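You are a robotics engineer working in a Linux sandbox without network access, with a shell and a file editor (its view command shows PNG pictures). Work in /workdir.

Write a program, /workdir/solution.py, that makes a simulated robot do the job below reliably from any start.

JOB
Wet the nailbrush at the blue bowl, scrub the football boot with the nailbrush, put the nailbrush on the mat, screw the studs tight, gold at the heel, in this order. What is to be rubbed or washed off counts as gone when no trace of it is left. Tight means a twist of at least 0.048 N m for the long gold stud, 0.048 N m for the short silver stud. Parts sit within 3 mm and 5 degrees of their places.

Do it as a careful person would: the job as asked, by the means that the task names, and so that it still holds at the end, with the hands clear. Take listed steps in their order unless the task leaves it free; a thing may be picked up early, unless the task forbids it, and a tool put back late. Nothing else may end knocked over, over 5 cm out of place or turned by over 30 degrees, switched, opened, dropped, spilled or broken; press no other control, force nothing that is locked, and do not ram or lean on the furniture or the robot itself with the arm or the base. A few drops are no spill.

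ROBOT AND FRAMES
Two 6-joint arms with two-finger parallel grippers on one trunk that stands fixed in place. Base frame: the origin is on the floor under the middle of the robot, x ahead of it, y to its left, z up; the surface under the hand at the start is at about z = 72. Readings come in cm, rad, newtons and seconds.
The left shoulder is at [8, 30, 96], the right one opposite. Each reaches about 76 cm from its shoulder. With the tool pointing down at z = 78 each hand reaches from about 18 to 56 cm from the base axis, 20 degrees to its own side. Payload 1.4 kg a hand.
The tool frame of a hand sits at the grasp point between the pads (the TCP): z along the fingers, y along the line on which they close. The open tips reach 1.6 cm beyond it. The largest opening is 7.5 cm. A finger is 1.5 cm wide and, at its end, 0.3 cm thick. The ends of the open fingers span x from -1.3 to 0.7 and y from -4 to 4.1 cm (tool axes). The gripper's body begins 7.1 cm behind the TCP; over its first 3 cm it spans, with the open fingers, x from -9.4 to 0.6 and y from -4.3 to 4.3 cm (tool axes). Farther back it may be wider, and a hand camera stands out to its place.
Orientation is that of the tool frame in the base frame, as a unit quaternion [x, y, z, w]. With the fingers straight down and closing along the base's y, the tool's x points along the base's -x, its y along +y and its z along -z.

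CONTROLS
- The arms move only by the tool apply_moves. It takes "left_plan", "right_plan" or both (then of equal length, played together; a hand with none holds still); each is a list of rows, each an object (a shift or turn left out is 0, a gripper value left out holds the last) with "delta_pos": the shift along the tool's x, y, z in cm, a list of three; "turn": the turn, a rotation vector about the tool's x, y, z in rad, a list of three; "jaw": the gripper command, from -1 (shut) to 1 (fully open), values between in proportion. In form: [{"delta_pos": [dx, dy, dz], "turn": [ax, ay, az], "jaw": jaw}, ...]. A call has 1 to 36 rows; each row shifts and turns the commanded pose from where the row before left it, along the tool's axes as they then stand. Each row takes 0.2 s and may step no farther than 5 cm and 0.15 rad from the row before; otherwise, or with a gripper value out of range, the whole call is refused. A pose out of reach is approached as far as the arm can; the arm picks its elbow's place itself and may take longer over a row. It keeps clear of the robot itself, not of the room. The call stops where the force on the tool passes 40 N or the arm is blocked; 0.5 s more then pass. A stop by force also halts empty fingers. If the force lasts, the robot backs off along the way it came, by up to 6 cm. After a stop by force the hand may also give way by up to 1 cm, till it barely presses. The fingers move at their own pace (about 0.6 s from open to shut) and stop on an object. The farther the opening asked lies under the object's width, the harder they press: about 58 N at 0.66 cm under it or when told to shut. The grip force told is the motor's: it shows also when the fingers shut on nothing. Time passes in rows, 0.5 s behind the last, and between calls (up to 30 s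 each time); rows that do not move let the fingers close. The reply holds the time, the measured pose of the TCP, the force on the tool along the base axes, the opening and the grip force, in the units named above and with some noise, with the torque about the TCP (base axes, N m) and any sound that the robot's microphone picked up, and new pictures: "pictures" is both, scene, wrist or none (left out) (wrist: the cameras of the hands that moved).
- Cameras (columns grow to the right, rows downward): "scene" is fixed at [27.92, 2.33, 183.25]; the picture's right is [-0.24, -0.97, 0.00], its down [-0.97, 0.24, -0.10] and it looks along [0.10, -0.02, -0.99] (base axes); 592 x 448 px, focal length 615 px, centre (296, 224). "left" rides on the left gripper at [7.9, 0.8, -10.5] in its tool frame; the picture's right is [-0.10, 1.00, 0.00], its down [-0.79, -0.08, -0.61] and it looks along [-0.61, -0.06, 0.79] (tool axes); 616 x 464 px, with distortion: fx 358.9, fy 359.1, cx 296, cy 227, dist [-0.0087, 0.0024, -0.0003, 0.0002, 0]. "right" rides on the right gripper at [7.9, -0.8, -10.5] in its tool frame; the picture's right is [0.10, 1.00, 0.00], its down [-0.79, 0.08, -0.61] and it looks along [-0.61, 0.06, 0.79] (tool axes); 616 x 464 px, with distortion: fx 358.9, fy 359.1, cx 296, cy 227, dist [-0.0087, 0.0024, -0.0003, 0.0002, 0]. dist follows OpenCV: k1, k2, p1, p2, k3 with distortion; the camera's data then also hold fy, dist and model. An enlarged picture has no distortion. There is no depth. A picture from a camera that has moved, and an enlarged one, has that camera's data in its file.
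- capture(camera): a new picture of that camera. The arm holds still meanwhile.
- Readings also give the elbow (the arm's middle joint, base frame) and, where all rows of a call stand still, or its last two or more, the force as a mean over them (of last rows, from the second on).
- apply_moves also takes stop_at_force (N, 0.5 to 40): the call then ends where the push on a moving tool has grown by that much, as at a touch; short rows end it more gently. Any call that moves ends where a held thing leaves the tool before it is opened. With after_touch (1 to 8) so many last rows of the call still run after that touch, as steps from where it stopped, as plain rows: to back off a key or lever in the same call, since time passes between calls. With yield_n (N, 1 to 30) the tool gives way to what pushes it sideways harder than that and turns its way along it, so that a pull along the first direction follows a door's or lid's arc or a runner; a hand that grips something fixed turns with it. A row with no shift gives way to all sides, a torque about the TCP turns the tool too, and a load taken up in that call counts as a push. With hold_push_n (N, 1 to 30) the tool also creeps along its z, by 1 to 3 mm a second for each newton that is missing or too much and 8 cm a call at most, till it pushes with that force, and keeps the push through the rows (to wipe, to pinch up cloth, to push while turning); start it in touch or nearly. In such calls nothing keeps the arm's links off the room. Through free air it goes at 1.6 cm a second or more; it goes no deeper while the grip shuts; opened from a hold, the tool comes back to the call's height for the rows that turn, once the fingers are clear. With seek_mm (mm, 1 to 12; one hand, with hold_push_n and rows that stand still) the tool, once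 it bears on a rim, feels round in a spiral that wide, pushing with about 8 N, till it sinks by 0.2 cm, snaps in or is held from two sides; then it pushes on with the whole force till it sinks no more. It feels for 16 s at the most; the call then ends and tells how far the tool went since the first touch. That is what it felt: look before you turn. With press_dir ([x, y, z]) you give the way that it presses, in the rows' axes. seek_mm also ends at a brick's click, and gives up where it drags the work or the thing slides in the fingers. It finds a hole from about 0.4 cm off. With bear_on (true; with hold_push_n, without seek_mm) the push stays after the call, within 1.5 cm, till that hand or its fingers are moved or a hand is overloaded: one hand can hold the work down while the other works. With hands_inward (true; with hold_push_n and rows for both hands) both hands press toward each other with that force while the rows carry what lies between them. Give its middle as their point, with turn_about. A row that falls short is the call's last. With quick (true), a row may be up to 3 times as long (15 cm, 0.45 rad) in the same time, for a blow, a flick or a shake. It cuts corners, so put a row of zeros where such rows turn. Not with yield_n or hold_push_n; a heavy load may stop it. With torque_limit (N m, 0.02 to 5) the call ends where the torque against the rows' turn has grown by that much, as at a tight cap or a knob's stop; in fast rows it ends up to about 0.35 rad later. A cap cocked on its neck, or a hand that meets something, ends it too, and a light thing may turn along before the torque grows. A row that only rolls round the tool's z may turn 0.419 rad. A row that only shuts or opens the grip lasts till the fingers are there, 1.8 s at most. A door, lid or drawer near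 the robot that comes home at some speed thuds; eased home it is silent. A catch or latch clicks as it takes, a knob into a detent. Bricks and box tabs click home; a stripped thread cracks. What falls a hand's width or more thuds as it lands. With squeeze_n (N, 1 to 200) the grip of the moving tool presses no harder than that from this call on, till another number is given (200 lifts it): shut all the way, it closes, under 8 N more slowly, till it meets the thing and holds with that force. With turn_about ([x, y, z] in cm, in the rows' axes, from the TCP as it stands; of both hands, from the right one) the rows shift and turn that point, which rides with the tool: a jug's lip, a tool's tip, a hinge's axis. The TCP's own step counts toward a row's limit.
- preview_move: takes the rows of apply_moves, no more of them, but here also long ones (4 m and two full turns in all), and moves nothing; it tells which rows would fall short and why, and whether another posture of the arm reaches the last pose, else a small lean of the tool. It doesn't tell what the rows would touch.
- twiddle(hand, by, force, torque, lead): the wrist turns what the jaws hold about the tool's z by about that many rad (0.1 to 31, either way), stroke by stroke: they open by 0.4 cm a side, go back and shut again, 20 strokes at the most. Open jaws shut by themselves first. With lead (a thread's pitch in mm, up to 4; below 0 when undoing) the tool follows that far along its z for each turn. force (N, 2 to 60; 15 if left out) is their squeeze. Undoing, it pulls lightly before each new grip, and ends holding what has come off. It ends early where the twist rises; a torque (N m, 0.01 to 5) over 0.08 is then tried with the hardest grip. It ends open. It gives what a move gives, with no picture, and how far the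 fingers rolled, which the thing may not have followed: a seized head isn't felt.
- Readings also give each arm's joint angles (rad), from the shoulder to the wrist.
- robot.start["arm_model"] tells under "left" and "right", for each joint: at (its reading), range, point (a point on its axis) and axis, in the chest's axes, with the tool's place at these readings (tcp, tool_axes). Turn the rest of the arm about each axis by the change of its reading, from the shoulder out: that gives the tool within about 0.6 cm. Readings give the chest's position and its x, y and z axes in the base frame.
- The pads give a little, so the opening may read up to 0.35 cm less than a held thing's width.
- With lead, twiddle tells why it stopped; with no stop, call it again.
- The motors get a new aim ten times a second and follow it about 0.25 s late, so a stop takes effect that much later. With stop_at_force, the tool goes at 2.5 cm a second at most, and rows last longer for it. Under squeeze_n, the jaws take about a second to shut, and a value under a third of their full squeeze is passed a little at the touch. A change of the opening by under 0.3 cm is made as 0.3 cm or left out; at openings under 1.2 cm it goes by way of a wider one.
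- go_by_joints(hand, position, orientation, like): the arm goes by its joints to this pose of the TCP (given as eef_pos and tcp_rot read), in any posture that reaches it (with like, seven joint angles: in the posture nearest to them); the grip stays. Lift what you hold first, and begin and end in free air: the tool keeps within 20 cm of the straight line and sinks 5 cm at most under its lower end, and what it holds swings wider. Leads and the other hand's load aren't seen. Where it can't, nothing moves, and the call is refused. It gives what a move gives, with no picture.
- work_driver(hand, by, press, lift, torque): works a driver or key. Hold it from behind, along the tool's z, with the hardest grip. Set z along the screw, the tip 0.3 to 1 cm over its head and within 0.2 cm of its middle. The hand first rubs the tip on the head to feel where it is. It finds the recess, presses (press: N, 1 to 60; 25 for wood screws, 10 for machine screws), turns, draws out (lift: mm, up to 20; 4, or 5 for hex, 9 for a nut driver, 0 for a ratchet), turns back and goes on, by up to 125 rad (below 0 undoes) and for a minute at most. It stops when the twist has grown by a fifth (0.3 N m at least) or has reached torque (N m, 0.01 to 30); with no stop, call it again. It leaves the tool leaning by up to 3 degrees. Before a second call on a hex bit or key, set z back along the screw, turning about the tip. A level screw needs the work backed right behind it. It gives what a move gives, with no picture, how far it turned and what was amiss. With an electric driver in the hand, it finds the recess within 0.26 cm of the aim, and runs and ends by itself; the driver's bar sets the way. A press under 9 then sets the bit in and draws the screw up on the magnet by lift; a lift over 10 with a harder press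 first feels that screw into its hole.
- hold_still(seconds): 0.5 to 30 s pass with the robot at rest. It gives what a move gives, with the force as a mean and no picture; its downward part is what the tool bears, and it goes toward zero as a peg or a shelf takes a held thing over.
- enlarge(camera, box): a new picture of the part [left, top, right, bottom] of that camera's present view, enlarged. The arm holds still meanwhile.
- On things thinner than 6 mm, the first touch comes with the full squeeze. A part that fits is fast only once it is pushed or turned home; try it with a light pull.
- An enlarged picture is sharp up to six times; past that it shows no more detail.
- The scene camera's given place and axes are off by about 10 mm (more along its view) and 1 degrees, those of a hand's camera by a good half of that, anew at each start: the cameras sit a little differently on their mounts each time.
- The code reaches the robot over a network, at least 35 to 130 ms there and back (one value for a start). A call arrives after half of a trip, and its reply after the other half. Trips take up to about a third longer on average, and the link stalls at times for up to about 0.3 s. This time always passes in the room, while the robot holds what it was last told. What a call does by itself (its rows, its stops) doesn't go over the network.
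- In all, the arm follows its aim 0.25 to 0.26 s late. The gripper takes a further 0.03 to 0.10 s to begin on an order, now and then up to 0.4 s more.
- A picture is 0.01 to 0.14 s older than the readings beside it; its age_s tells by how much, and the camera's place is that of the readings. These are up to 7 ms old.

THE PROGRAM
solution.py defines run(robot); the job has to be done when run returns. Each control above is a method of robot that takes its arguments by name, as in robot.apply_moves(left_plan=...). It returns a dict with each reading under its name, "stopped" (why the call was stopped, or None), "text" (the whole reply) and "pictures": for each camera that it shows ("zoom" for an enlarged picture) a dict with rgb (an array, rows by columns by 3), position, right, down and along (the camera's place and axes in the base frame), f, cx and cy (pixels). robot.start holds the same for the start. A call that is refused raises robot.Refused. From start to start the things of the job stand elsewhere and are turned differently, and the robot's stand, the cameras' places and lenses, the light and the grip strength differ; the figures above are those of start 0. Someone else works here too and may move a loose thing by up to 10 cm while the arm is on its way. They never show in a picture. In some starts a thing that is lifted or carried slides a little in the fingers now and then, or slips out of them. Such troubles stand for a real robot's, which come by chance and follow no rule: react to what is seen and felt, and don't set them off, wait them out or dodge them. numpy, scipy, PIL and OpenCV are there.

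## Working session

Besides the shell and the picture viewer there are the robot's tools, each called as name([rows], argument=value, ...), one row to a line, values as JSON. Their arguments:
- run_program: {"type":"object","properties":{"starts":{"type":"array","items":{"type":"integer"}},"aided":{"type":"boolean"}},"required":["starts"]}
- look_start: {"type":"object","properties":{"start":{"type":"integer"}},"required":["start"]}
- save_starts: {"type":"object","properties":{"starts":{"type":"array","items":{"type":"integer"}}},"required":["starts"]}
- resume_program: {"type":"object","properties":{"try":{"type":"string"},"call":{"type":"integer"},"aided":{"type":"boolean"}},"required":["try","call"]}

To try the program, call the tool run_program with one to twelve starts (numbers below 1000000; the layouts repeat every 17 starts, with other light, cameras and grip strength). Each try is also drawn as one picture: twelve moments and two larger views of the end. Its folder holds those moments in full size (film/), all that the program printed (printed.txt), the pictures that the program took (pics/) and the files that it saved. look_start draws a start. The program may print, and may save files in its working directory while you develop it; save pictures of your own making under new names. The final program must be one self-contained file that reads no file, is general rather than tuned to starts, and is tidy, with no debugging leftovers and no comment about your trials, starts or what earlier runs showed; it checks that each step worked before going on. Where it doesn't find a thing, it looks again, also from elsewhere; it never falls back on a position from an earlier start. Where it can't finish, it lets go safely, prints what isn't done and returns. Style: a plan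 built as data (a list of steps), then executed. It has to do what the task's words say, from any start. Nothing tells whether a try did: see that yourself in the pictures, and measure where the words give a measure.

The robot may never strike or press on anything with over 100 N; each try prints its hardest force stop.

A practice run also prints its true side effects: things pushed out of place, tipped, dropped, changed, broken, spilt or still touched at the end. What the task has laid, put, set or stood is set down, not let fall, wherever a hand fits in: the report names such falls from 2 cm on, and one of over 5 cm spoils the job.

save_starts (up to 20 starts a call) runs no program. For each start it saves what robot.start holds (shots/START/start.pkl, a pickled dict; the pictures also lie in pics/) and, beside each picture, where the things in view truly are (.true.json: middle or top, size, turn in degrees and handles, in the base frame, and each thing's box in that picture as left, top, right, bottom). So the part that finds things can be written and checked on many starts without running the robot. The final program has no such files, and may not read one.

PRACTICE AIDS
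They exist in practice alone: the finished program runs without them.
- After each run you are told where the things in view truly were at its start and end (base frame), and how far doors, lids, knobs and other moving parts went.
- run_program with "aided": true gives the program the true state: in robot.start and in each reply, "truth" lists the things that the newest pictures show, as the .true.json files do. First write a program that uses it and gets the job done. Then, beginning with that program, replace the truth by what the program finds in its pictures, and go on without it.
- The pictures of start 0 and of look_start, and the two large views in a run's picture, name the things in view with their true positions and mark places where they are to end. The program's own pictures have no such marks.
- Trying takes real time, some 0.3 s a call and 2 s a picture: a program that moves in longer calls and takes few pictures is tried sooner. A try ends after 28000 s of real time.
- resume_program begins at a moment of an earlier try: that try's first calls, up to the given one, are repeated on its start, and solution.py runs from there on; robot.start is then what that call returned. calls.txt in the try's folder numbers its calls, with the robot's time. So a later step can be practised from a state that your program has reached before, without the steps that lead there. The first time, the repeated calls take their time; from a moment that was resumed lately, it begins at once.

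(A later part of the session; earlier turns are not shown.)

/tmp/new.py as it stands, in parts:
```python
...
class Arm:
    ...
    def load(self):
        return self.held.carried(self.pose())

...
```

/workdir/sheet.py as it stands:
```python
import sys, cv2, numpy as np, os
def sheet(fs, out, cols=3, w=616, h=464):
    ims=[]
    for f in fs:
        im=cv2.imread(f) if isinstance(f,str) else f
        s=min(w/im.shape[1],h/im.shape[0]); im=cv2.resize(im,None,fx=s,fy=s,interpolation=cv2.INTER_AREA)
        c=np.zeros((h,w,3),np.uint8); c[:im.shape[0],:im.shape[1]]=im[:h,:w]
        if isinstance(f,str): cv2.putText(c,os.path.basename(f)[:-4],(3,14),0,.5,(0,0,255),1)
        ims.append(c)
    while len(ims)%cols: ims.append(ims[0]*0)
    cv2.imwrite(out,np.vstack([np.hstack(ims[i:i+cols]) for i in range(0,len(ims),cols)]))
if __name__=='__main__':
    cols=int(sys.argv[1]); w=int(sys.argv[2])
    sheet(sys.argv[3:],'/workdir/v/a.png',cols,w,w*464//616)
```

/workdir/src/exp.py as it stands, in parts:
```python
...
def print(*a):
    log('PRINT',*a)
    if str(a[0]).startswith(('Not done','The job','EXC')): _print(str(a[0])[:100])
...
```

```bash
cd /workdir; cat src/p7_wash.py; tail -75 runs/046_start203/calls.txt | tr '\n' ';'; ls runs/046_start203/pics | grep png | tr '\n' ' '
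```

```text
# ---------------------------------------------------------------- washing

PINCH = np.array([0, 0, 0.8])             # the point between the pads that goes to the middle of the brush's back
DIP = 3.5                                 # how far the bristles go below the rim
SOLE_LANES, SOLE_ENDS = (0.0, 1.0, -1.0), (-10.2, 11.7)
SCRUB_FORCE, SCRUB_DRAG = 3.0, 0.4        # N, and the share of it that moves the brush along


def standing_brush(foot, yaw, pitch=0.0):
    R = spin(UP, yaw) @ spin((0, 1, 0), pitch)
    return Brush(foot + BRUSH[2] * R[:, 2], R)


def raised(pose, height, up=UP):
    return pose[0] + height * up, pose[1]


def brush_grips(brush):
    """Tool poses that take a brush from above, each with its drawback: across its back, or from back to bristles."""
    if abs(brush.R[2, 1]) > abs(brush.axis[2]):
        up, centre, rises = brush.R[:, 1], brush.p - BRUSH[2] / 2 * brush.axis, (0.2, 0.7)
    else:
        up, centre, rises = brush.axis, brush.middle, (-0.15,) if brush.axis[2] > 0 else (0.2, 0.6)
    up = up * np.sign(up[2])
    for end, lean, shift, rise in itertools.product((1, -1), np.arange(-10, 61, 5) * DEG, (0, -1.5, -3, -4), rises):
        along = end * brush.R[:, 0]
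        R = np.array([along, np.cross(up, along), up]).T @ attitude(0, lean)
        drawback = -0.25 * shift + 1.2 * max(0, abs(lean - 0.65) - 0.15) + rise - rises[0]
        yield (centre + rise * up + shift * along - R @ PINCH, R), drawback


def squared(held):
    """A brush in the tool's frame as the shut jaws leave it; held across its back, with its x pointing away from the wrist."""
    across = np.array([0, 1.0, 0])
    if abs(held.axis[1]) > 0.7:
        along, axis = unit(held.R[:, 0] * (1 - across)), across * np.sign(held.axis[1])
        return held.placed(held.p * (1 - across) + BRUSH[2] / 2 * axis, np.array([along, np.cross(axis, along), axis]).T)
    axis = unit(held.axis * (1 - across))
    return held.placed(held.p * (1 - across), np.array([np.cross(across, axis), across, axis]).T)


def usable(held):
    """Whether a brush is held with its bristles free and away from the hand."""
    return held.axis[2] < -0.1


def firm(held):
    """Whether the pads still cover enough of the brush's back."""
    return (PINCH - held.middle) @ held.axis < 0.4


class Washer(Surveyor):
    """Wets the brush, scrubs the sole and puts the brush away."""

    def __init__(self, robot):
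        super().__init__(robot)
        self.known = {}

    # -- plans

    def best_setting(self, arm, held, places, lift, opening=BRUSH[1], skip=()):
        """Of some (brush, drawback) pairs the one that an arm reaches with most ease, and that ease."""
        skip = (self.scene.brush, *skip)
        poses = [held.holder(brush) for brush, _ in places]
        room = np.min([self.scene.room(arm, [raised(pose, up) for pose in poses], opening, skip) for up in (-0.3, lift)], 0)
        ease = np.where(room > 0.15, np.minimum(room, 1.2) + 2 - [drawback for _, drawback in places], -1.0)
        return places[ease.argmax()][0], ease.max()

    def dips(self, arm):
        bowl = self.scene.bowl
        for turn, pitch in itertools.product(np.arange(-45, 46, 15) * DEG, np.array([0, -5, -10, 5]) * DEG):
            brush = standing_brush(bowl.p - DIP * UP, heading(bowl.p - arm.base) + turn, pitch)
            yield brush.placed(brush.p + (bowl.p - brush.middle) * [1, 1, 0], brush.R), 0.2 * abs(turn) + 6 * abs(pitch)

    def stows(self):
        mat = self.scene.mat
        for turn, along in itertools.product(np.arange(-180, 180, 10) * DEG, np.arange(-4, 4.1, 1.0)):
            reach = abs(spin(UP, turn)[:2, :2]) @ BRUSH[:2] / 2 + [abs(along), 0]
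            yield (standing_brush(mat.p + along * mat.R[:, 0], heading(mat.R[:, 0]) + turn),
                   0.15 * abs(along) + 0.6 * np.clip(reach + 1.0 - MAT / 2, 0, None).sum())

    def lanes(self, arm, held):
        """The heading at which an arm scrubs the whole sole with most ease, and that ease."""
        boot = self.scene.boot
        ends = boot.world([(x, y, 0) for x in SOLE_LANES[1:] for y in SOLE_ENDS])
        yaws = heading(boot.p - arm.base) + np.arange(-60, 61, 10) * DEG
        poses = [raised(held.holder(standing_brush(end, yaw)), up) for yaw in yaws for end in ends for up in (-0.3, 2.5)]
        room = self.scene.room(arm, poses, BRUSH[1], (self.scene.brush,)).reshape(len(yaws), -1).min(1)
        ease = np.where(room > 0.15, np.minimum(room, 1.2) + 2 - 0.5 * abs(np.sin(yaws - boot.yaw)), -1.0)
        return yaws[ease.argmax()], ease.max()

    def ease(self, arm, held, use):
        """How well a grip serves a use: one of the arm's own, or (the arm to take over, its uses)."""
        if use == "pass":
            return self.best_pass(arm, held)[0]
        if use == "dip":
            return self.best_setting(arm, held, list(self.dips(arm)), 7)[1]
        if use == "stow":
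            return self.best_setting(arm, held, list(self.stows()), 3, 6.0)[1]
        if use == "scrub":
            return self.lanes(arm, held)[1]
        return self.best_setting(arm, held, self.relays(*use), 3, 6.0)[1]

    def best_grip(self, arm, brush, uses):
        """The grip (pose and opening) on a brush that serves some uses best, and how well."""
        grips, best = list(brush_grips(brush)), (None, -1.0)
        for opening in (FULL_OPENING, 5.4):
            room = np.min([self.scene.room(arm, [raised(pose, up) for pose, _ in grips], min(opening, 7.0), (self.scene.brush,))
                           for up in (0, 2, 4)], 0)
            worth = np.where(room > 0.15, np.minimum(room, 1.2) + 2 - [drawback for _, drawback in grips], -1.0)
            for i in np.argsort(-worth):
                if worth[i] <= max(best[1], 0):
                    break
                held, ease = squared(brush.seen_from(grips[i][0])), worth[i]
                for use in uses if usable(held) else ["pass"]:
                    if ease > best[1]:
                        key = arm.side, use, *np.round(np.r_[held.p, held.axis], 1)
                            self.known[key] = self.ease(arm, held, use)
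                        ease = min(ease, self.known[key] - grips[i][1])
                best = max(best, ((grips[i][0], opening), ease), key=lambda b: b[1])
            if best[1] > 0:
                break
        return best

    def best_pass(self, giver, held):
        """How the other hand best takes a brush over in the air: the ease, the brush there, and the brush in that hand."""
        taker, scene, model = self.other(giver), self.scene, standing_brush(np.zeros(3), 0.0)
        giving, spheres = held.holder(model), np.vstack([hand_spheres(width, taker.mount[0][1]) for width in (BRUSH[1], 6.5)])
        solids = hand_solids(giving, BRUSH[1]) + hand_solids(giving, 5.5) + wrist_solids(giving)
        grips = []
        for (p, R), drawback in brush_grips(model):
            gap = min((solid_distance(p + up * UP + spheres[:, :3] @ R.T, solids) - spheres[:, 3]).min() for up in (0, 3))
            grips += [((p, R), min(gap, 1.2) + 2 - drawback)] if gap > 0.4 else []
        angles = np.arange(-180, 180, 22.5) * DEG
        turns = spin(UP, angles)[:, None, None] @ spin((0, 1, 0), [-0.5, 0, 0.5])[:, None] @ spin((1, 0, 0), angles)
        turns = turns.reshape(-1, 3, 3)
        places = scene.boot.world(list(itertools.product((-15, -7, 1), (-30, -22, -14, -6), (-3, 3, 9))))
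        places, turns = np.repeat(places, len(turns), 0), np.tile(turns, (len(places), 1, 1))

        def postures(arm, pose, chosen):
            return arm.joints(places[chosen] + turns[chosen] @ pose[0], turns[chosen] @ pose[1])

        def roomy(arm, poses, chosen):
            for pose in poses:
                chosen = chosen[arm.chain.margin(postures(arm, pose, chosen)) > 0.06]
            return chosen

        best = -1.0, None, None
        reached = roomy(giver, (giving, raised(giving, -6, giving[1][:, 2])), np.arange(len(places)))
        for grip, worth in sorted(grips, key=lambda grip: -grip[1])[:12:2]:
            chosen = roomy(taker, (grip, raised(grip, 4)), reached) if worth > best[0] else []
            if len(chosen):
                chosen = chosen[np.argsort(places[chosen, 2], kind="stable")][::1 + len(chosen) // 200]
                mine, theirs = postures(giver, giving, chosen), postures(taker, grip, chosen)
                links = giver.chain.forward(mine)[2][:, 2:, None] - taker.chain.forward(theirs)[2][:, None, 2:]
                room = np.min([scene.clearance(giver, mine, 5.5, held, (scene.brush,)) - 2,
                               scene.clearance(taker, theirs, 6.5, None, (scene.brush,)) - 2,
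                               np.linalg.norm(links, axis=3).min((1, 2)) - 20], 0)
                margin = np.minimum(giver.chain.margin(mine), taker.chain.margin(theirs))
                drawback = 0.04 * (places[chosen, 2] - scene.table - 11) + 3 * np.clip(0.2 - margin, 0, 1)
                ease = np.where(room > 0, worth - drawback, -1.0)
                i = chosen[ease.argmax()]
                best = max(best, (ease.max(), model.carried((places[i], turns[i])), model.seen_from(grip)), key=lambda b: b[0])
        return best

    def relays(self, taker, uses):
        """Places on the sole, or else on the mat, from which an arm can take the brush over for its uses."""
        if (taker, uses) not in self.known:
            scene, places = self.scene, []
            feet = [(scene.boot.world([0, y, 0]), 0.0) for y in (-8, -5)]
            feet += [(scene.mat.p + y * scene.mat.R[:, 0], 0.5) for y in (-3, 0, 3)]
            for (foot, drawback), yaw in itertools.product(feet, np.arange(-90, 90, 15) * DEG):
                brush = standing_brush(foot, yaw)
                ease = self.best_grip(taker, brush, uses)[1]
                places += [(standing_brush(foot, yaw + end), 3.2 - ease + drawback if ease > 0 else 9) for end in (0, np.pi)]
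            self.known[taker, uses] = places
        return self.known[taker, uses]

    # -- handling

    def lost_brush(self, arm):
        """Whether the brush has left a hand; if so, take it to lie below and get the hand out of the way."""
        if not isinstance(arm.held, Brush) or abs(arm.opening - BRUSH[1]) < 0.6:
            return False
        brush, arm.held, self.scene.searched = arm.load(), None, False
        self.scene.brush = standing_brush(np.r_[brush.middle[:2], self.scene.ground(brush.middle)], heading(brush.R[:, 0]))
        arm.set_opening(5.4)
        arm.rise(np.clip(self.scene.brush.p[2] + 6 - arm.pose()[0][2], 0.5, 6))
        return True

    def feel_brush(self, arm):
        """Make sure that the brush is still in the hand, and see how it has turned or slid there; the picture."""
        view = arm.view(self.robot.capture(camera=arm.side)["pictures"][arm.side])
        if self.lost_brush(arm):
            raise Trouble("the brush left the hand")
        (p, R), guess, closing = arm.pose(), arm.load(), abs(arm.held.R[1]) > 0.7
        silhouettes = [Silhouette(view, guess.middle, radius=12)]
        doubts = [np.r_[np.where(closing, 0.02, slide), np.where(closing, 0.1, 0.003)] for slide in (0.005, 0.3)]
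        seen, slid = (fit_brush(guess, silhouettes, doubt, p + R @ PINCH) for doubt in doubts)
        seen = slid if slid.score > seen.score + 0.02 else seen
        self.scene.brush, arm.held = None, squared(seen.seen_from(arm.pose())) if seen.score > 0.5 else arm.held
        return view

    def grasp_brush(self, arm, pose, opening, up=UP):
        """Come down on the brush along a direction, and shut the jaws on it."""
        scene, held = self.scene, self.scene.brush.seen_from(pose)
        arm.set_opening(opening)
        scene.travel(arm, raised(pose, 4, up))
        for height in (0.8, 0):
            if not self.see_brush(arm) or np.linalg.norm(held.holder(scene.brush)[0] - pose[0]) > 2.5:
                raise Trouble("the brush is not where it was")
            arm.line(raised(held.holder(scene.brush), height, up), step=1.2)
        self.see_brush(arm)
        arm.set_opening(0, rest=6, squeeze_n=60)
        if abs(arm.opening - BRUSH[1]) > 0.6:
            arm.set_opening(opening, rest=4)
            arm.line(raised(arm.pose(), 4, up), step=1.2)
            raise Trouble("the jaws missed the brush")
        arm.held, scene.brush = squared(scene.brush.seen_from(arm.pose())), None

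    def take_brush(self, arm, grip):
        self.grasp_brush(arm, *grip)
        arm.rise(3)
        self.feel_brush(arm)

    def pass_brush(self, giver):
        """Have the other hand take a brush that is held the wrong way round."""
        taker, scene = self.other(giver), self.scene
        _, brush, held = self.best_pass(giver, giver.held)
        if brush is None:
            raise Trouble("the brush cannot be passed from hand to hand")
        self.park(taker)
        scene.travel(giver, giver.held.holder(brush))
        giver.relax()
        self.feel_brush(giver)
        scene.brush = giver.load()
        self.grasp_brush(taker, held.holder(scene.brush), 6.5, scene.brush.axis)
        giver.held = None
        giver.set_opening(5.5, rest=4)
        giver.line(raised(giver.pose(), -6, giver.pose()[1][:, 2]), step=1.2)
        self.park(giver)

    def set_brush(self, arm, place):
        self.scene.travel(arm, raised(arm.held.holder(place), 3))
        self.feel_brush(arm)
        arm.line(raised(arm.held.holder(place), -0.6), step=0.8, rest=2)
        arm.relax()
        brush, arm.held = arm.load(), None
        self.scene.brush = standing_brush(np.r_[brush.foot[:2], place.foot[2]], heading(brush.R[:, 0]))
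        arm.set_opening(6.0, rest=3)
        arm.rise(4)
        arm.set_opening(FULL_OPENING)

    def pick_brush(self, choices):
        """Find the brush and take it by the first of some choices that can be had: a hand, and lists of uses for its grip."""
        scene = self.scene

        def choose():
            for hand, wanted in choices:
                grips = [self.best_grip(hand, scene.brush, uses) for uses in wanted]
                grip, ease = grips[0] if grips[0][1] > max(0, grips[-1][1] - 0.6) else grips[-1]
                if ease > 0:
                    return hand, grip
            return (self.left if scene.brush.p[1] > 0 else self.right), None

        looker = self.find_brush(choose()[0])
        among_studs = box_distance(scene.boot.local(scene.brush.middle), *STUD_AREA) < 5
        if among_studs and scene.brush.p[2] < scene.boot.p[2] and not scene.searched:
            self.survey()
            looker = None
        hand, grip = choose()
        if hand is not looker:
            self.find_brush(hand)
            hand, grip = choose()
        if grip is None:
            raise Trouble("the brush cannot be taken")
        self.park(self.other(hand))
        self.take_brush(hand, grip)

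    def hold_brush(self, arm, use, wish=()):
        """Get the brush into a hand in a grip that serves a use, and if it can be, a further one."""
        other, options, relay = self.other(arm), [(use, *wish), (use,)], [((arm, (use,)),)]
        for _ in range(8):
            holder = arm if arm.held else other if other.held else None
            if holder is None:
                self.pick_brush([(arm, options), (other, relay), (arm, relay)])
                continue
            self.feel_brush(holder)
            if not usable(holder.held):
                self.pass_brush(holder)
                continue
            if holder is arm and firm(arm.held) and self.ease(arm, arm.held, use) > 0:
                return
            choices = [self.best_setting(holder, holder.held, self.relays(arm, uses), 3, 6.0) for uses in options]
            place, ease = choices[0] if choices[0][1] > choices[1][1] - 0.6 else choices[1]
            if ease <= 0:
                raise Trouble("there is no place to pass the brush on")
            self.park(self.other(holder))
            self.set_brush(holder, place)
        raise Trouble("no grip on the brush will serve")

    # -- steps

    def wet_brush(self):
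        arm, scene = self.right, self.scene
        if not self.left.held:
            self.locate(arm, "bowl")
        self.hold_brush(arm, "dip", [(self.left, ("scrub",))])
        self.park(self.left)
        place = self.best_setting(arm, arm.held, list(self.dips(arm)), 7)[0]
        for height in (7.5, 4.5):
            bowl = scene.bowl.p
            scene.travel(arm, raised(arm.held.holder(place), height))
            dry = self.feel_brush(arm)
            dry.solids.append(arm.load().solid())
            if not self.see_bowl(dry, 1.0) or np.linalg.norm(scene.bowl.p - bowl) > 2.5:
                raise Trouble("the bowl is not where it was")
            place = place.placed(place.p + scene.bowl.p - bowl, place.R)
        pose, before = arm.held.holder(place), bristle_tone(dry, arm.load())
        for depth in (0, 0.4):
            arm.line(raised(pose, 4), step=1)
            arm.settle(raised(pose, 4), PINCH, (0.15, 0.15, 0.3), tries=2)
            arm.line(raised(pose, -depth), step=0.6, rest=12)
            under = scene.bowl.p[2] - arm.load().foot[2] > DIP - 0.3
            arm.line(raised(pose, 4.5), step=0.6, rest=12)
            if bristle_tone(self.feel_brush(arm), arm.load()) < 0.85 * before or (under and depth):
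                return
        raise Trouble("the bristles did not get wet")

    def mud_left(self, arm):
        """Area (square cm) of the sole that looks stained from every side; a shadow moves with the hand."""
        boot, grain = self.scene.boot, 0.1
        local = np.stack(np.meshgrid(np.arange(-5.5, 5.5, grain), np.arange(-12, 12.5, grain), [0], indexing="ij"), -1)[:, :, 0]
        bare = sole_distance(local[..., 0], local[..., 1]) < -1.1
        bare &= np.linalg.norm(local[..., None, :] - SOCKETS, axis=-1).min(-1) > 1.3
        points, stained, used = boot.world(local), bare.copy(), []
        while len(used) < 4 and stained.sum() > 10:
            doubtful = points[stained][::1 + stained.sum() // 150]
            shown = self.visit(arm, doubtful, (22, 27, 33), used)
            part = doubtful[shown] if shown.any() else doubtful
            view = arm.zoom((part.min(0) + part.max(0)) / 2, 1.4 * np.linalg.norm(np.ptp(part, axis=0)) + 8)
            seen = view.shows(points.reshape(-1, 3), [arm.load().solid()]).reshape(bare.shape)
            seen = (bare & ndimage.binary_erosion(seen, iterations=7, border_value=1)).astype(np.float32)
            tone = np.log(view.colours(points, grain).mean(-1) + 5)
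            tone = cv2.GaussianBlur(tone * seen, (0, 0), 2) / np.maximum(cv2.GaussianBlur(seen, (0, 0), 2), 1e-6)
            clean = cv2.erode(cv2.dilate(tone * seen, np.ones((31, 31))) + 9 * (1 - seen), np.ones((31, 31)))
            stained &= (seen == 0) | (clean - tone > 0.03)
        return stained.sum() * grain ** 2

    def scrub_round(self, arm, force):
        self.hold_brush(arm, "scrub", ["stow"])
        self.park(self.right)
        boot, yaw = self.scene.boot, self.lanes(arm, arm.held)[0]

        def at(x, y, height=0.0):
            return raised(arm.held.holder(standing_brush(boot.world([x, y, 0]), yaw)), height)

        self.scene.travel(arm, at(0, 0, 2.5))
        self.feel_brush(arm)
        if not firm(arm.held):
            raise Trouble("the brush has slid in the fingers")
        arm.resync()
        poses = between(arm.pose(), at(0, 0), 0.8)
        forces = [np.zeros(3)] * len(poses)
        for x, y in [*itertools.product(SOLE_LANES * 3, SOLE_ENDS), (0, 0)]:
            stroke = between(poses[-1], at(x, y), 2.2)
            forces += [force * (SCRUB_DRAG * unit(stroke[-1][0] - poses[-1][0]) - UP)] * len(stroke)
            poses += stroke
        arm.push(poses + between(poses[-1], at(0, 0, 2.5), 0.9), forces + [np.zeros(3)] * 4, arm.held.foot)
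        self.feel_brush(arm)

    def scrub(self):
        """Scrub till no mud shows, and one round more; wet the brush again if the mud stays."""
        arm, force, mud = self.left, SCRUB_FORCE, np.inf
        for _ in range(5):
            self.scrub_round(arm, force)
            before, mud = mud, self.mud_left(arm)
            if mud <= 0.1:
                return self.scrub_round(arm, force)
            if mud > 0.6 * before:
                force = min(1.2 * force, 1.45 * SCRUB_FORCE)
        self.wet_brush()
        raise Trouble("some mud is left")

    def stow_brush(self):
        arm = self.left if self.left.held and self.ease(self.left, self.left.held, "stow") > 2 else self.right
        self.hold_brush(arm, "stow")
        self.locate(arm, "mat")
        self.set_brush(arm, self.best_setting(arm, arm.held, list(self.stows()), 3, 6.0)[0])
        if not self.brush_on_mat(arm):
            raise Trouble("the brush is not on the mat")

    def brush_on_mat(self, arm):
        self.find_brush(arm)
        brush, mat = self.scene.brush, self.scene.mat
        return rectangle(MAT)(*((brush.spheres()[:, :3] - mat.p) @ mat.R).T[:2]).max() <= 0

    def check_brush(self):
        """See that the brush still lies on the mat, and put it back if it does not."""
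        if not (self.left.held or self.right.held):
            self.locate(self.right, "mat")
            if self.brush_on_mat(self.right):
                return
        self.stow_brush()


def bristle_tone(view, brush):
    """Brightness of the bristles at the near end of a held brush, against that of its back."""
    def tone(low, high):
        y, z = np.meshgrid(np.linspace(-1, 1, 60), np.linspace(low, high, 20))
        return np.percentile(view.colours(brush.p + np.stack([0 * y - 4.7, y, z], -1) @ brush.R.T, 0.02)[..., 0], 70)

    return tone(-3.1, -2.4) / tone(-1.3, -0.6)
64 115.0 s capture;65 118.6 s apply_moves;66 118.6 s capture;67 118.8 s capture;68 122.1 s apply_moves;69 122.2 s capture;70 125.8 s apply_moves;71 125.9 s capture;72 126.0 s capture;73 129.3 s apply_moves;74 129.4 s capture;75 133.2 s apply_moves;76 133.3 s capture;77 133.4 s capture;78 136.8 s apply_moves;79 136.8 s capture;80 140.3 s apply_moves;81 140.3 s capture;82 140.5 s capture;83 143.8 s apply_moves;84 143.8 s capture;85 147.3 s apply_moves;86 147.3 s capture;87 147.5 s capture;88 150.8 s apply_moves;89 150.8 s capture;90 154.4 s apply_moves;91 154.4 s capture;92 154.6 s capture;93 157.9 s apply_moves;94 157.9 s capture;95 161.4 s apply_moves;96 161.4 s capture;97 161.6 s capture;98 164.9 s apply_moves;99 164.9 s capture;100 165.1 s capture;101 170.9 s apply_moves;102 171.0 s capture;103 173.1 s apply_moves;104 173.8 s apply_moves;105 176.0 s apply_moves;106 177.5 s apply_moves;107 178.7 s apply_moves;108 179.7 s apply_moves;109 182.2 s apply_moves;110 182.3 s capture;111 186.9 s apply_moves;112 186.9 s capture;113 189.1 s apply_moves;114 193.9 s apply_moves;115 193.9 s capture;116 195.3 s apply_moves;117 195.4 s capture;118 196.4 s apply_moves;119 196.4 s capture;120 198.7 s apply_moves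;121 200.0 s apply_moves;122 200.1 s capture;123 200.2 s capture;124 203.7 s apply_moves;125 203.7 s capture;126 206.7 s apply_moves;127 206.7 s capture;128 208.6 s apply_moves;129 209.3 s apply_moves;130 211.5 s apply_moves;131 213.0 s apply_moves;132 214.2 s apply_moves;133 215.1 s apply_moves;134 217.6 s apply_moves;135 217.7 s capture;136 222.3 s apply_moves;137 222.3 s capture;138 227.2 s apply_moves;000_left.png 000_right.png 000_scene.png 005_scene.png 009_scene.png 012_left.png 014_left.png 015_zoom.png 018_left.png 019_zoom.png 021_left.png 024_left.png 028_right.png 029_zoom.png 032_right.png 033_zoom.png 035_right.png 036_zoom.png 039_right.png 041_right.png 044_right.png 048_right.png 050_right.png 054_right.png 057_right.png 059_right.png 062_right.png 063_right.png 067_right.png 069_right.png 070_right.png 073_right.png 075_right.png 076_right.png 079_right.png 081_right.png 082_right.png 085_right.png 087_right.png 088_right.png 091_right.png 093_right.png 094_right.png 097_right.png 099_right.png 100_right.png 102_right.png 105_right.png 106_right.png 108_right.png 110_right.png 111_right.png 114_right.png 116_right.png 117_right.png 119_right.png 120_right.png 123_right.png 132_right.png 134_right.png 138_right.png 140_right.png 142_right.png 145_right.png 146_right.png 148_right.png 151_right.png 160_right.png 162_right.png 
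```

View /workdir/runs/046_start203/film.png

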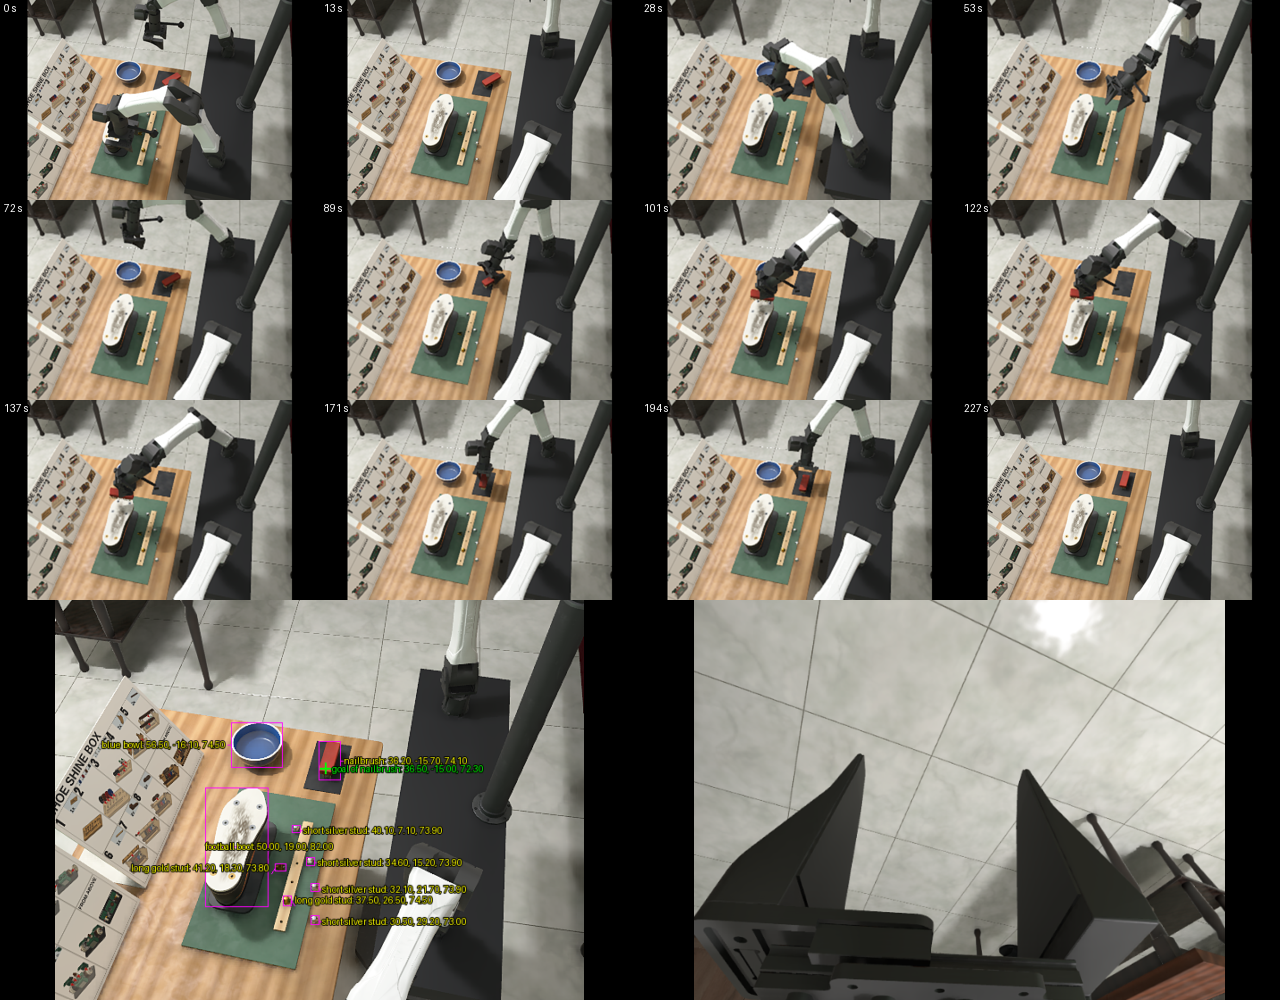

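```bash
cd /workdir; P=runs/046_start203/pics; python3 sheet.py 4 1600 $P/054_right.png $P/057_right.png $P/059_right.png $P/062_right.png $P/063_right.png $P/067_right.png $P/069_right.png $P/070_right.png $P/073_right.png $P/075_right.png $P/076_right.png $P/079_right.png; python3 - <<'E'
import json
for n in (54,57,59,62,63,67,69,70,73,75,76,79,81,82,85):
    j=json.load(open('/workdir/runs/046_start203/pics/%03d_right.json'%n)); print(n,{k:j[k] for k in j if k in('position','along','right')})
E
sed -n 40,66p runs/046_start203/calls.txt | tr '\n' ';'; cat src/off.py; grep -n "def room" -A22 src/p5_space.py;  grep -n "def travel" -A45 src/p5_space.py
```

```text
54 {'position': [24.89, -26.17, 84.6], 'right': [-0.8136, 0.5809, -0.0226], 'along': [0.5493, 0.7556, -0.3568]}
57 {'position': [24.94, -26.07, 81.24], 'right': [-0.8064, 0.5909, -0.0215], 'along': [0.5567, 0.7464, -0.3645]}
59 {'position': [25.31, -25.92, 80.54], 'right': [-0.8088, 0.5875, -0.027], 'along': [0.5562, 0.7491, -0.3597]}
62 {'position': [25.31, -25.96, 83.54], 'right': [-0.8098, 0.5859, -0.0311], 'along': [0.5555, 0.7487, -0.3617]}
63 {'position': [25.3, -25.96, 83.55], 'right': [-0.8099, 0.5858, -0.0306], 'along': [0.5552, 0.7486, -0.3625]}
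67 {'position': [36.91, 6.4, 94.42], 'right': [-0.3471, 0.9364, -0.0528], 'along': [0.9378, 0.346, -0.0283]}
69 {'position': [37.31, -19.48, 102.99], 'right': [-0.8205, 0.5705, 0.0357], 'along': [0.3353, 0.5309, -0.7783]}
70 {'position': [37.28, -19.49, 103.03], 'right': [-0.8212, 0.5693, 0.039], 'along': [0.3322, 0.5324, -0.7786]}
73 {'position': [37.24, 6.45, 96.03], 'right': [-0.3493, 0.936, -0.0437], 'along': [0.9361, 0.3466, -0.0599]}
75 {'position': [37.18, -19.34, 103.0], 'right': [-0.8216, 0.5689, 0.037], 'along': [0.335, 0.5343, -0.7761]}
76 {'position': [37.18, -19.35, 103.0], 'right': [-0.822, 0.5684, 0.0375], 'along': [0.3344, 0.5349, -0.776]}
79 {'position': [36.97, 6.32, 95.65], 'right': [-0.3453, 0.9374, -0.0459], 'along': [0.9372, 0.3418, -0.0698]}
81 {'position': [37.2, -19.44, 103.04], 'right': [-0.8246, 0.5647, 0.033], 'along': [0.3342, 0.5334, -0.777]}
82 {'position': [37.2, -19.44, 103.03], 'right': [-0.8249, 0.5642, 0.0336], 'along': [0.3334, 0.5337, -0.7771]}
85 {'position': [37.01, 6.34, 95.78], 'right': [-0.3507, 0.9352, -0.0496], 'along': [0.9353, 0.3471, -0.0695]}
40 81.4 s apply_moves;41 81.4 s capture;42 83.6 s apply_moves;43 87.4 s apply_moves;44 87.4 s capture;45 88.9 s apply_moves;46 88.9 s capture;47 90.0 s apply_moves;48 90.0 s capture;49 92.2 s apply_moves;50 93.7 s apply_moves;51 93.8 s capture;52 94.0 s capture;53 100.7 s apply_moves;54 100.8 s capture;55 104.4 s apply_moves;56 104.5 s capture;57 104.6 s capture;58 108.0 s apply_moves;59 108.0 s capture;60 111.4 s apply_moves;61 111.5 s capture;62 111.7 s capture;63 115.0 s apply_moves;64 115.0 s capture;65 118.6 s apply_moves;66 118.6 s capture;import sys; sys.path.insert(0,'/workdir/src'); sys.path.insert(0,'/workdir')
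import dev,pickle,json,glob,time; dev.load(globals())
from PIL import Image
from sheet import sheet
def pic(f):
    d=json.load(open(f[:-4]+'.json')); d['rgb']=np.array(Image.open(f).convert('RGB')); return d
def show(ims,cols=4,w=None,out='/workdir/v/a.png'):
    ims=[np.dstack([i]*3) if i.ndim==2 else i for i in ims]
    if w: ims=[cv2.resize(i,(w,w*i.shape[0]//i.shape[1]),interpolation=cv2.INTER_AREA) for i in ims]
    H=max(i.shape[0] for i in ims); W=max(i.shape[1] for i in ims)
    ims=[np.pad(i,((0,H-i.shape[0]),(0,W-i.shape[1]),(0,0))) for i in ims]
    while len(ims)%cols: ims.append(0*ims[0])
    Image.fromarray(np.vstack([np.hstack(ims[i:i+cols]) for i in range(0,len(ims),cols)]).astype(np.uint8)).save(out)
def draw(view,stud,sk=None,crop=1.7,size=380):
    P,A,L=stud.edges(view.p)
    if sk is not None: k=sk.visible(P); P,A=P[k],A[k]
    c=view.pixels(stud.middle); s=view.scale(stud.middle)*crop; z=size/2/s
    M=np.array([[z,0,size/2-z*c[0]],[0,z,size/2-z*c[1]]])
    im=cv2.warpAffine((255*(view.rgb/255)**.7).astype(np.uint8),M,(size,size),flags=cv2.INTER_CUBIC)
    for a,b in zip(view.pixels(P-.03*A),view.pixels(P+.03*A)):
        cv2.line(im,tuple(((M@[*a,1])*16).astype(int)),tuple(((M@[*b,1])*16).astype(int)),(255,0,255),1,cv2.LINE_AA,4)
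    cv2.putText(im,'%s %.2f t%.0f'%(stud.kind[0],stud.score,stud.tilt/DEG),(2,13),0,.45,(255,0,0),1)
    return im
def data(run):
    out=[]
    with open(run+'/data.pkl','rb') as f:
        while True:
            try: d=pickle.load(f)
            except EOFError: return out
            v=View.__new__(View); v.solids=hand_solids(d['pose'],d['opening']); v.__dict__.update(d['view']); v.rgb=cv2.imdecode(d.pop('png'),1); d['view']=v
            for k,b in d.items():
                if isinstance(b,dict) and 'score' in b:
                    C=Stud if 'kind' in b else Rings if 'radii' in b else Brush; o=C.__new__(C); o.__dict__.update(b); d[k]=o
            out.append(d)
def offline(n):
    class R: start=pickle.load(open('/workdir/shots/%d/start.pkl'%n,'rb'))
    T=pickle.load(open('/workdir/layouts.pkl','rb'))[n]; get=lambda k:[t for t in T if k in t['name']]
    b=get('boot')[0]['centre']; sc=Scene((Arm(R,'left'),Arm(R,'right'))); sc.boot=Boot([b[0],b[1],86.4],0)
    return sc,*sc.arms,get
def station(n,C):
    sc,L,A,get=offline(n); J=C(L.robot); J.scene=sc; J.left,J.right=L,A
    b=get('brush')[0]; sc.brush=Brush(np.r_[b['centre'][:2],76],spin(UP,b['yaw']*DEG)); sc.bowl=Rings(np.r_[get('bowl')[0]['centre'][:2],77],BOWL_RIM); sc.mat=Body(np.array(get('mat')[0]['top']),spin(UP,np.pi/2))
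    return J,get
ln=lambda P:'lean %.0f head %.0f'%(np.arccos(-P[1][2,2])/DEG,wrap(hand_heading(P[1]))/DEG) if P else 'NONE'
113:    def room(self, arm, poses, opening=None, skip=()):
114-        """Ease of poses: the gap (cm) to the things, or 20 times the joints' margin (rad) if that is less."""
115-        q = arm.joints(*stack(poses))
116-        room = 20 * (arm.chain.margin(q) - 0.02)
117-        reached = room > 0
118-        if reached.any():
119-            room[reached] = np.minimum(room[reached], self.clearance(arm, q[reached], opening, skip=skip))
120-        return np.where(reached, room, -9.0)
121-
122-    def get_free(self, arm):
123-        """After a stop: move a little the way that gains most room, and get in step with the robot again."""
124-        p, R = arm.pose()
125-        inward = unit((arm.base - p) * [1, 1, 0])
126-        ways = [between((p, R), (p + 3 * unit(way), R), 1.1)
127-                for way in (UP, UP + 0.5 * inward, UP - 0.5 * inward, UP - R[:, 2], -R[:, 2], UP + 2 * inward, inward)]
128-        q = arm.joints(*stack(sum(ways, [])))
129-        room = np.minimum(self.clearance(arm, q, None, arm.held), 0.5)
130-        room = np.where(arm.chain.margin(q) > -0.02, room, -9).reshape(len(ways), -1)
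131-        if room.min(1).max() > -9:
132-            arm.follow(ways[(room.min(1) + room[:, -1] - 0.03 * np.arange(len(ways))).argmax()])
133-        arm.resync()
134-
135-    def travel(self, arm, pose, skip=()):
135:    def travel(self, arm, pose, skip=()):
136-        """Take an arm through free air to a pose."""
137-        goal = arm.joints(*pose)
138-        if not arm.chain.margin(goal) > -0.02:
139-            raise Trouble(f"the {arm.side} arm cannot reach there")
140-        for _ in range(2):
141-            aims = arm.aims(Route(self, arm, goal, skip).plan())
142-            arm.send(aims + aims[-1:] * 2)
143-            if np.linalg.norm(arm.pose()[0] - pose[0]) < 1.5:
144-                return
145-            arm.resync()
146-        arm.astray = True
147-        raise Trouble(f"the {arm.side} arm did not get there")
148-
149-    def lookouts(self, arm, points, distances, steep=0.5):
150-        """Postures in free air for looking down at points; the camera's places; which points each one shows."""
151-        target, (place, axes) = points.mean(0), arm.camera()
152-        for rolls in ((0,), (0, -0.7, 0.7, -1.4, 1.4)):
153-            grid = np.array(list(itertools.product(np.arange(-1.2, 1.21, 0.2), np.arange(-0.3, 1.0, 0.15), distances, rolls,
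154-                                                   (-0.5, 0, 0.5) if arm.held else (0,), np.arange(-0.45, 0.2, 0.12), [1])))
155-            R = attitude(heading(target - arm.base) + grid[:, 0], grid[:, 1])
156-            ray = (R @ axes @ unit(grid[:, 4:])[..., None])[..., 0]
157-            R = from_vector(ray * grid[:, 3:4]) @ R
158-            eyes = target - grid[:, 2:3] * ray
159-            q = arm.joints(eyes - R @ place, R)
160-            good = arm.chain.margin(q) > 0.06
161-            good[good] = (self.clearance(arm, q[good], load=arm.held) > 3.5) & (self.overhang(arm, q[good]) == 0)
162-            if arm.held or (-ray[good, 2] > steep + 0.05).sum() > 30:
163-                break
164-        if not good.any():
165-            raise Trouble(f"the {arm.side} hand has no place to look from")
166-        good &= -ray[:, 2] > min(steep, -ray[good, 2].min() - 0.25)
167-        return q[good], eyes[good], arm.in_view((points - eyes[good, None]) @ R[good] + place)
168-
169-
170-class Route:
171-    """A way through free air from where an arm is to a goal posture."""
172-
173-    WEIGHTS = np.array([2, 2, 1.5, 1, 1, 0.7])
174-
175-    def __init__(self, scene, arm, goal, skip):
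176-        self.scene, self.arm, self.skip, self.ends = scene, arm, skip, np.array([arm.q, goal])
177-        other = scene.arms[arm is scene.arms[0]]
178-        self.solids = other.solids() + ([other.load().solid()] if other.held else [])
179-        self.places = arm.pose_at(self.ends)[0]
180-        self.tight = np.minimum(self.gaps(self.ends), 1.5) - 0.25
```

View /workdir/v/a.png

```text
read_image /workdir/v/a.png failed: ret.returncode=1, ret.stderr=b'convert: the picture is 6400x3615 pixels; each side may be at most 4096\n'
```

```bash
cd /workdir; P=runs/046_start203/pics; python3 sheet.py 4 400 $P/054_right.png $P/059_right.png $P/062_right.png $P/063_right.png $P/067_right.png $P/069_right.png $P/070_right.png $P/073_right.png $P/075_right.png $P/076_right.png $P/079_right.png $P/085_right.png; grep -n "^def fit_brush" -B60 -A40 src/p6_things.py
```

```text
24-
25-    def spheres(self):
26-        centres = np.array(list(itertools.product(np.linspace(-4.4, 4.4, 5), (-1.1, 1.1), (-0.9, -2.8))))
27-        return np.c_[self.p + centres @ self.R.T, np.full(len(centres), 0.9)]
28-
29-
30-def corners(low, high):
31-    return np.array(list(itertools.product(*zip(low, high))), float)
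32-
33-
34-BACK_HULL = np.array([corner * (np.r_[BRUSH[:2], BACK] / 2 - ROUNDING + ROUNDING * unit(out)) + Brush.CENTRE
35-                      for corner in corners([-1] * 3, [1] * 3) for out in corners([0] * 3, [1] * 3)[1:]])
36-BRISTLE_HULL = corners([*-BRISTLES / 2, -BRUSH[2]], [*BRISTLES / 2, -BACK])
37-
38-
39-def red_parts(view):
40-    return colour_classes(cv2.GaussianBlur(view.rgb.astype(np.float32), (0, 0), 0.7))["red"].astype(np.float32)
41-
42-
43-class Silhouette:
44-    """The red of a picture round a place, for fitting the brush to; further `solids` may hide parts of it."""
45-
46-    BLURS = (0.6, 0.2)
47-
48-    def __init__(self, view, place, solids=(), radius=9.0):
49-        self.view, self.depth = view, max((place - view.p) @ view.R[:, 2], 5.0)
50-        step = max(1, int(0.22 * view.focal[0] / self.depth))
51-        self.grain = step * self.depth / view.focal[0]
52-        columns, rows = view.size // step
53-        red = red_parts(view)[:rows * step, :columns * step].reshape(rows, step, columns, step).mean((1, 3))
54-        pixels = (np.stack(np.meshgrid(np.arange(columns), np.arange(rows)), -1) + 0.5) * step - 0.5
55-        points = view.p + view.rays(pixels) * np.linalg.norm(place - view.p)
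56-        known = np.linalg.norm(points - place, axis=2) < radius
57-        known[known] = view.shows(points[known], solids) | (red[known] > 0.9)
58-        self.at = view.slopes(pixels[known]) * self.depth
59-        self.red = {blur: ndimage.gaussian_filter(red * known, blur / self.grain)[known]
60-                    / ndimage.gaussian_filter(1.0 * known, blur / self.grain)[known] for blur in self.BLURS}
61-
62-    def outside(self, hull, brush):
63-        """How far (cm) each sample lies outside the outline of a convex part of a brush."""
64-        d = (brush.p + hull @ brush.R.T - self.view.p) @ self.view.R
65-        xy = d[:, :2] / np.maximum(d[:, 2:], 0.5) * self.depth
66-        xy = xy[cv2.convexHull(xy.astype(np.float32), returnPoints=False)[:, 0]]
67-        normals = unit((np.roll(xy, -1, 0) - xy)[:, ::-1] * [1, -1])
68-        return (normals @ self.at.T - (xy * normals).sum(1, keepdims=True)).max(0)
69-
70-    def expected(self, brush, blur):
71-        """The red that a brush would show, and the samples near its back."""
72-        back = self.outside(BACK_HULL, brush)
73-        red = ndtr(-back / blur)
74-        if (self.view.p - brush.p) @ brush.axis < -BACK:
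75-            red -= ndtr(-np.maximum(back, self.outside(BRISTLE_HULL, brush)) / blur)
76-        return red, back < 1.5
77-
78-    def overlap(self, brush, blur):
79-        red, near = self.expected(brush, blur)
80-        both, either = np.minimum(red, self.red[blur])[near].sum(), np.maximum(red, self.red[blur])[near].sum()
81-        return both / (either + 0.5 / self.grain ** 2)
82-
83-
84:def fit_brush(guess, silhouettes, doubt, pivot=None, blurs=Silhouette.BLURS):
85-    """Move the brush's model onto the red in pictures; `doubt` is the guess's, in cm and rad about its own axes."""
86-    pivot, doubt = guess.middle if pivot is None else pivot, np.array(doubt, float)
87-    free = np.eye(6)[doubt > 0] * doubt
88-
89-    def moved(x):
90-        shift, turn = (x @ free).reshape(2, 3) @ guess.R.T
91-        R = from_vector(turn)
92-        return guess.placed(pivot + shift + R @ (guess.p - pivot), R @ guess.R)
93-
94-    def misfit(x, blur):
95-        brush = moved(x)
96-        return np.concatenate([(s.expected(brush, blur)[0] - s.red[blur]) * s.grain / 0.15 for s in silhouettes] + [x])
97-
98-    x = np.zeros(len(free))
99-    for blur in blurs:
100-        x = least_squares(misfit, x, args=(blur,), max_nfev=14, xtol=1e-3, ftol=1e-3).x
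101-    brush = moved(x)
102-    brush.score = np.mean([s.overlap(brush, blurs[-1]) for s in silhouettes])
103-    return brush
104-
105-
106-def any_brush(silhouettes, middle):
107-    """The brush near a point that several pictures show, however it lies."""
108-    rough, doubt = [], (2, 2, 2, 0.5, 0.5, 0.5)
109-    for roll, pitch in itertools.product(np.arange(4) * np.pi / 2, (0, -0.7, 0.7)):
110-        turns = spin(UP, np.arange(12) * np.pi / 12) @ spin((0, 1, 0), pitch) @ spin((1, 0, 0), roll)
111-        starts = [Brush(middle - R @ Brush.CENTRE, R) for R in (*turns, *(spin(UP, np.pi) @ turns))]
112-        start = max(starts, key=lambda brush: sum(s.overlap(brush, 0.6) for s in silhouettes))
113-        rough.append(fit_brush(start, silhouettes, doubt, blurs=(0.6,)))
114-    rough = sorted(rough, key=lambda brush: -brush.score)[:5]
115-    return max((fit_brush(brush, silhouettes, doubt, blurs=(0.2,)) for brush in rough), key=lambda brush: brush.score)
116-
117-
118-def lying_level(brush):
119-    """A brush laid on the face that is nearest to the ground, and which of its axes is then upright."""
120-    upright = abs(brush.R[2]) == abs(brush.R[2]).max()
121-    R = Rotation.align_vectors([UP * np.sign(brush.R[2] @ upright)], [brush.R @ upright])[0].as_matrix() @ brush.R
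122-    return brush.placed(brush.middle - R @ brush.CENTRE, R), upright
123-
124-
```

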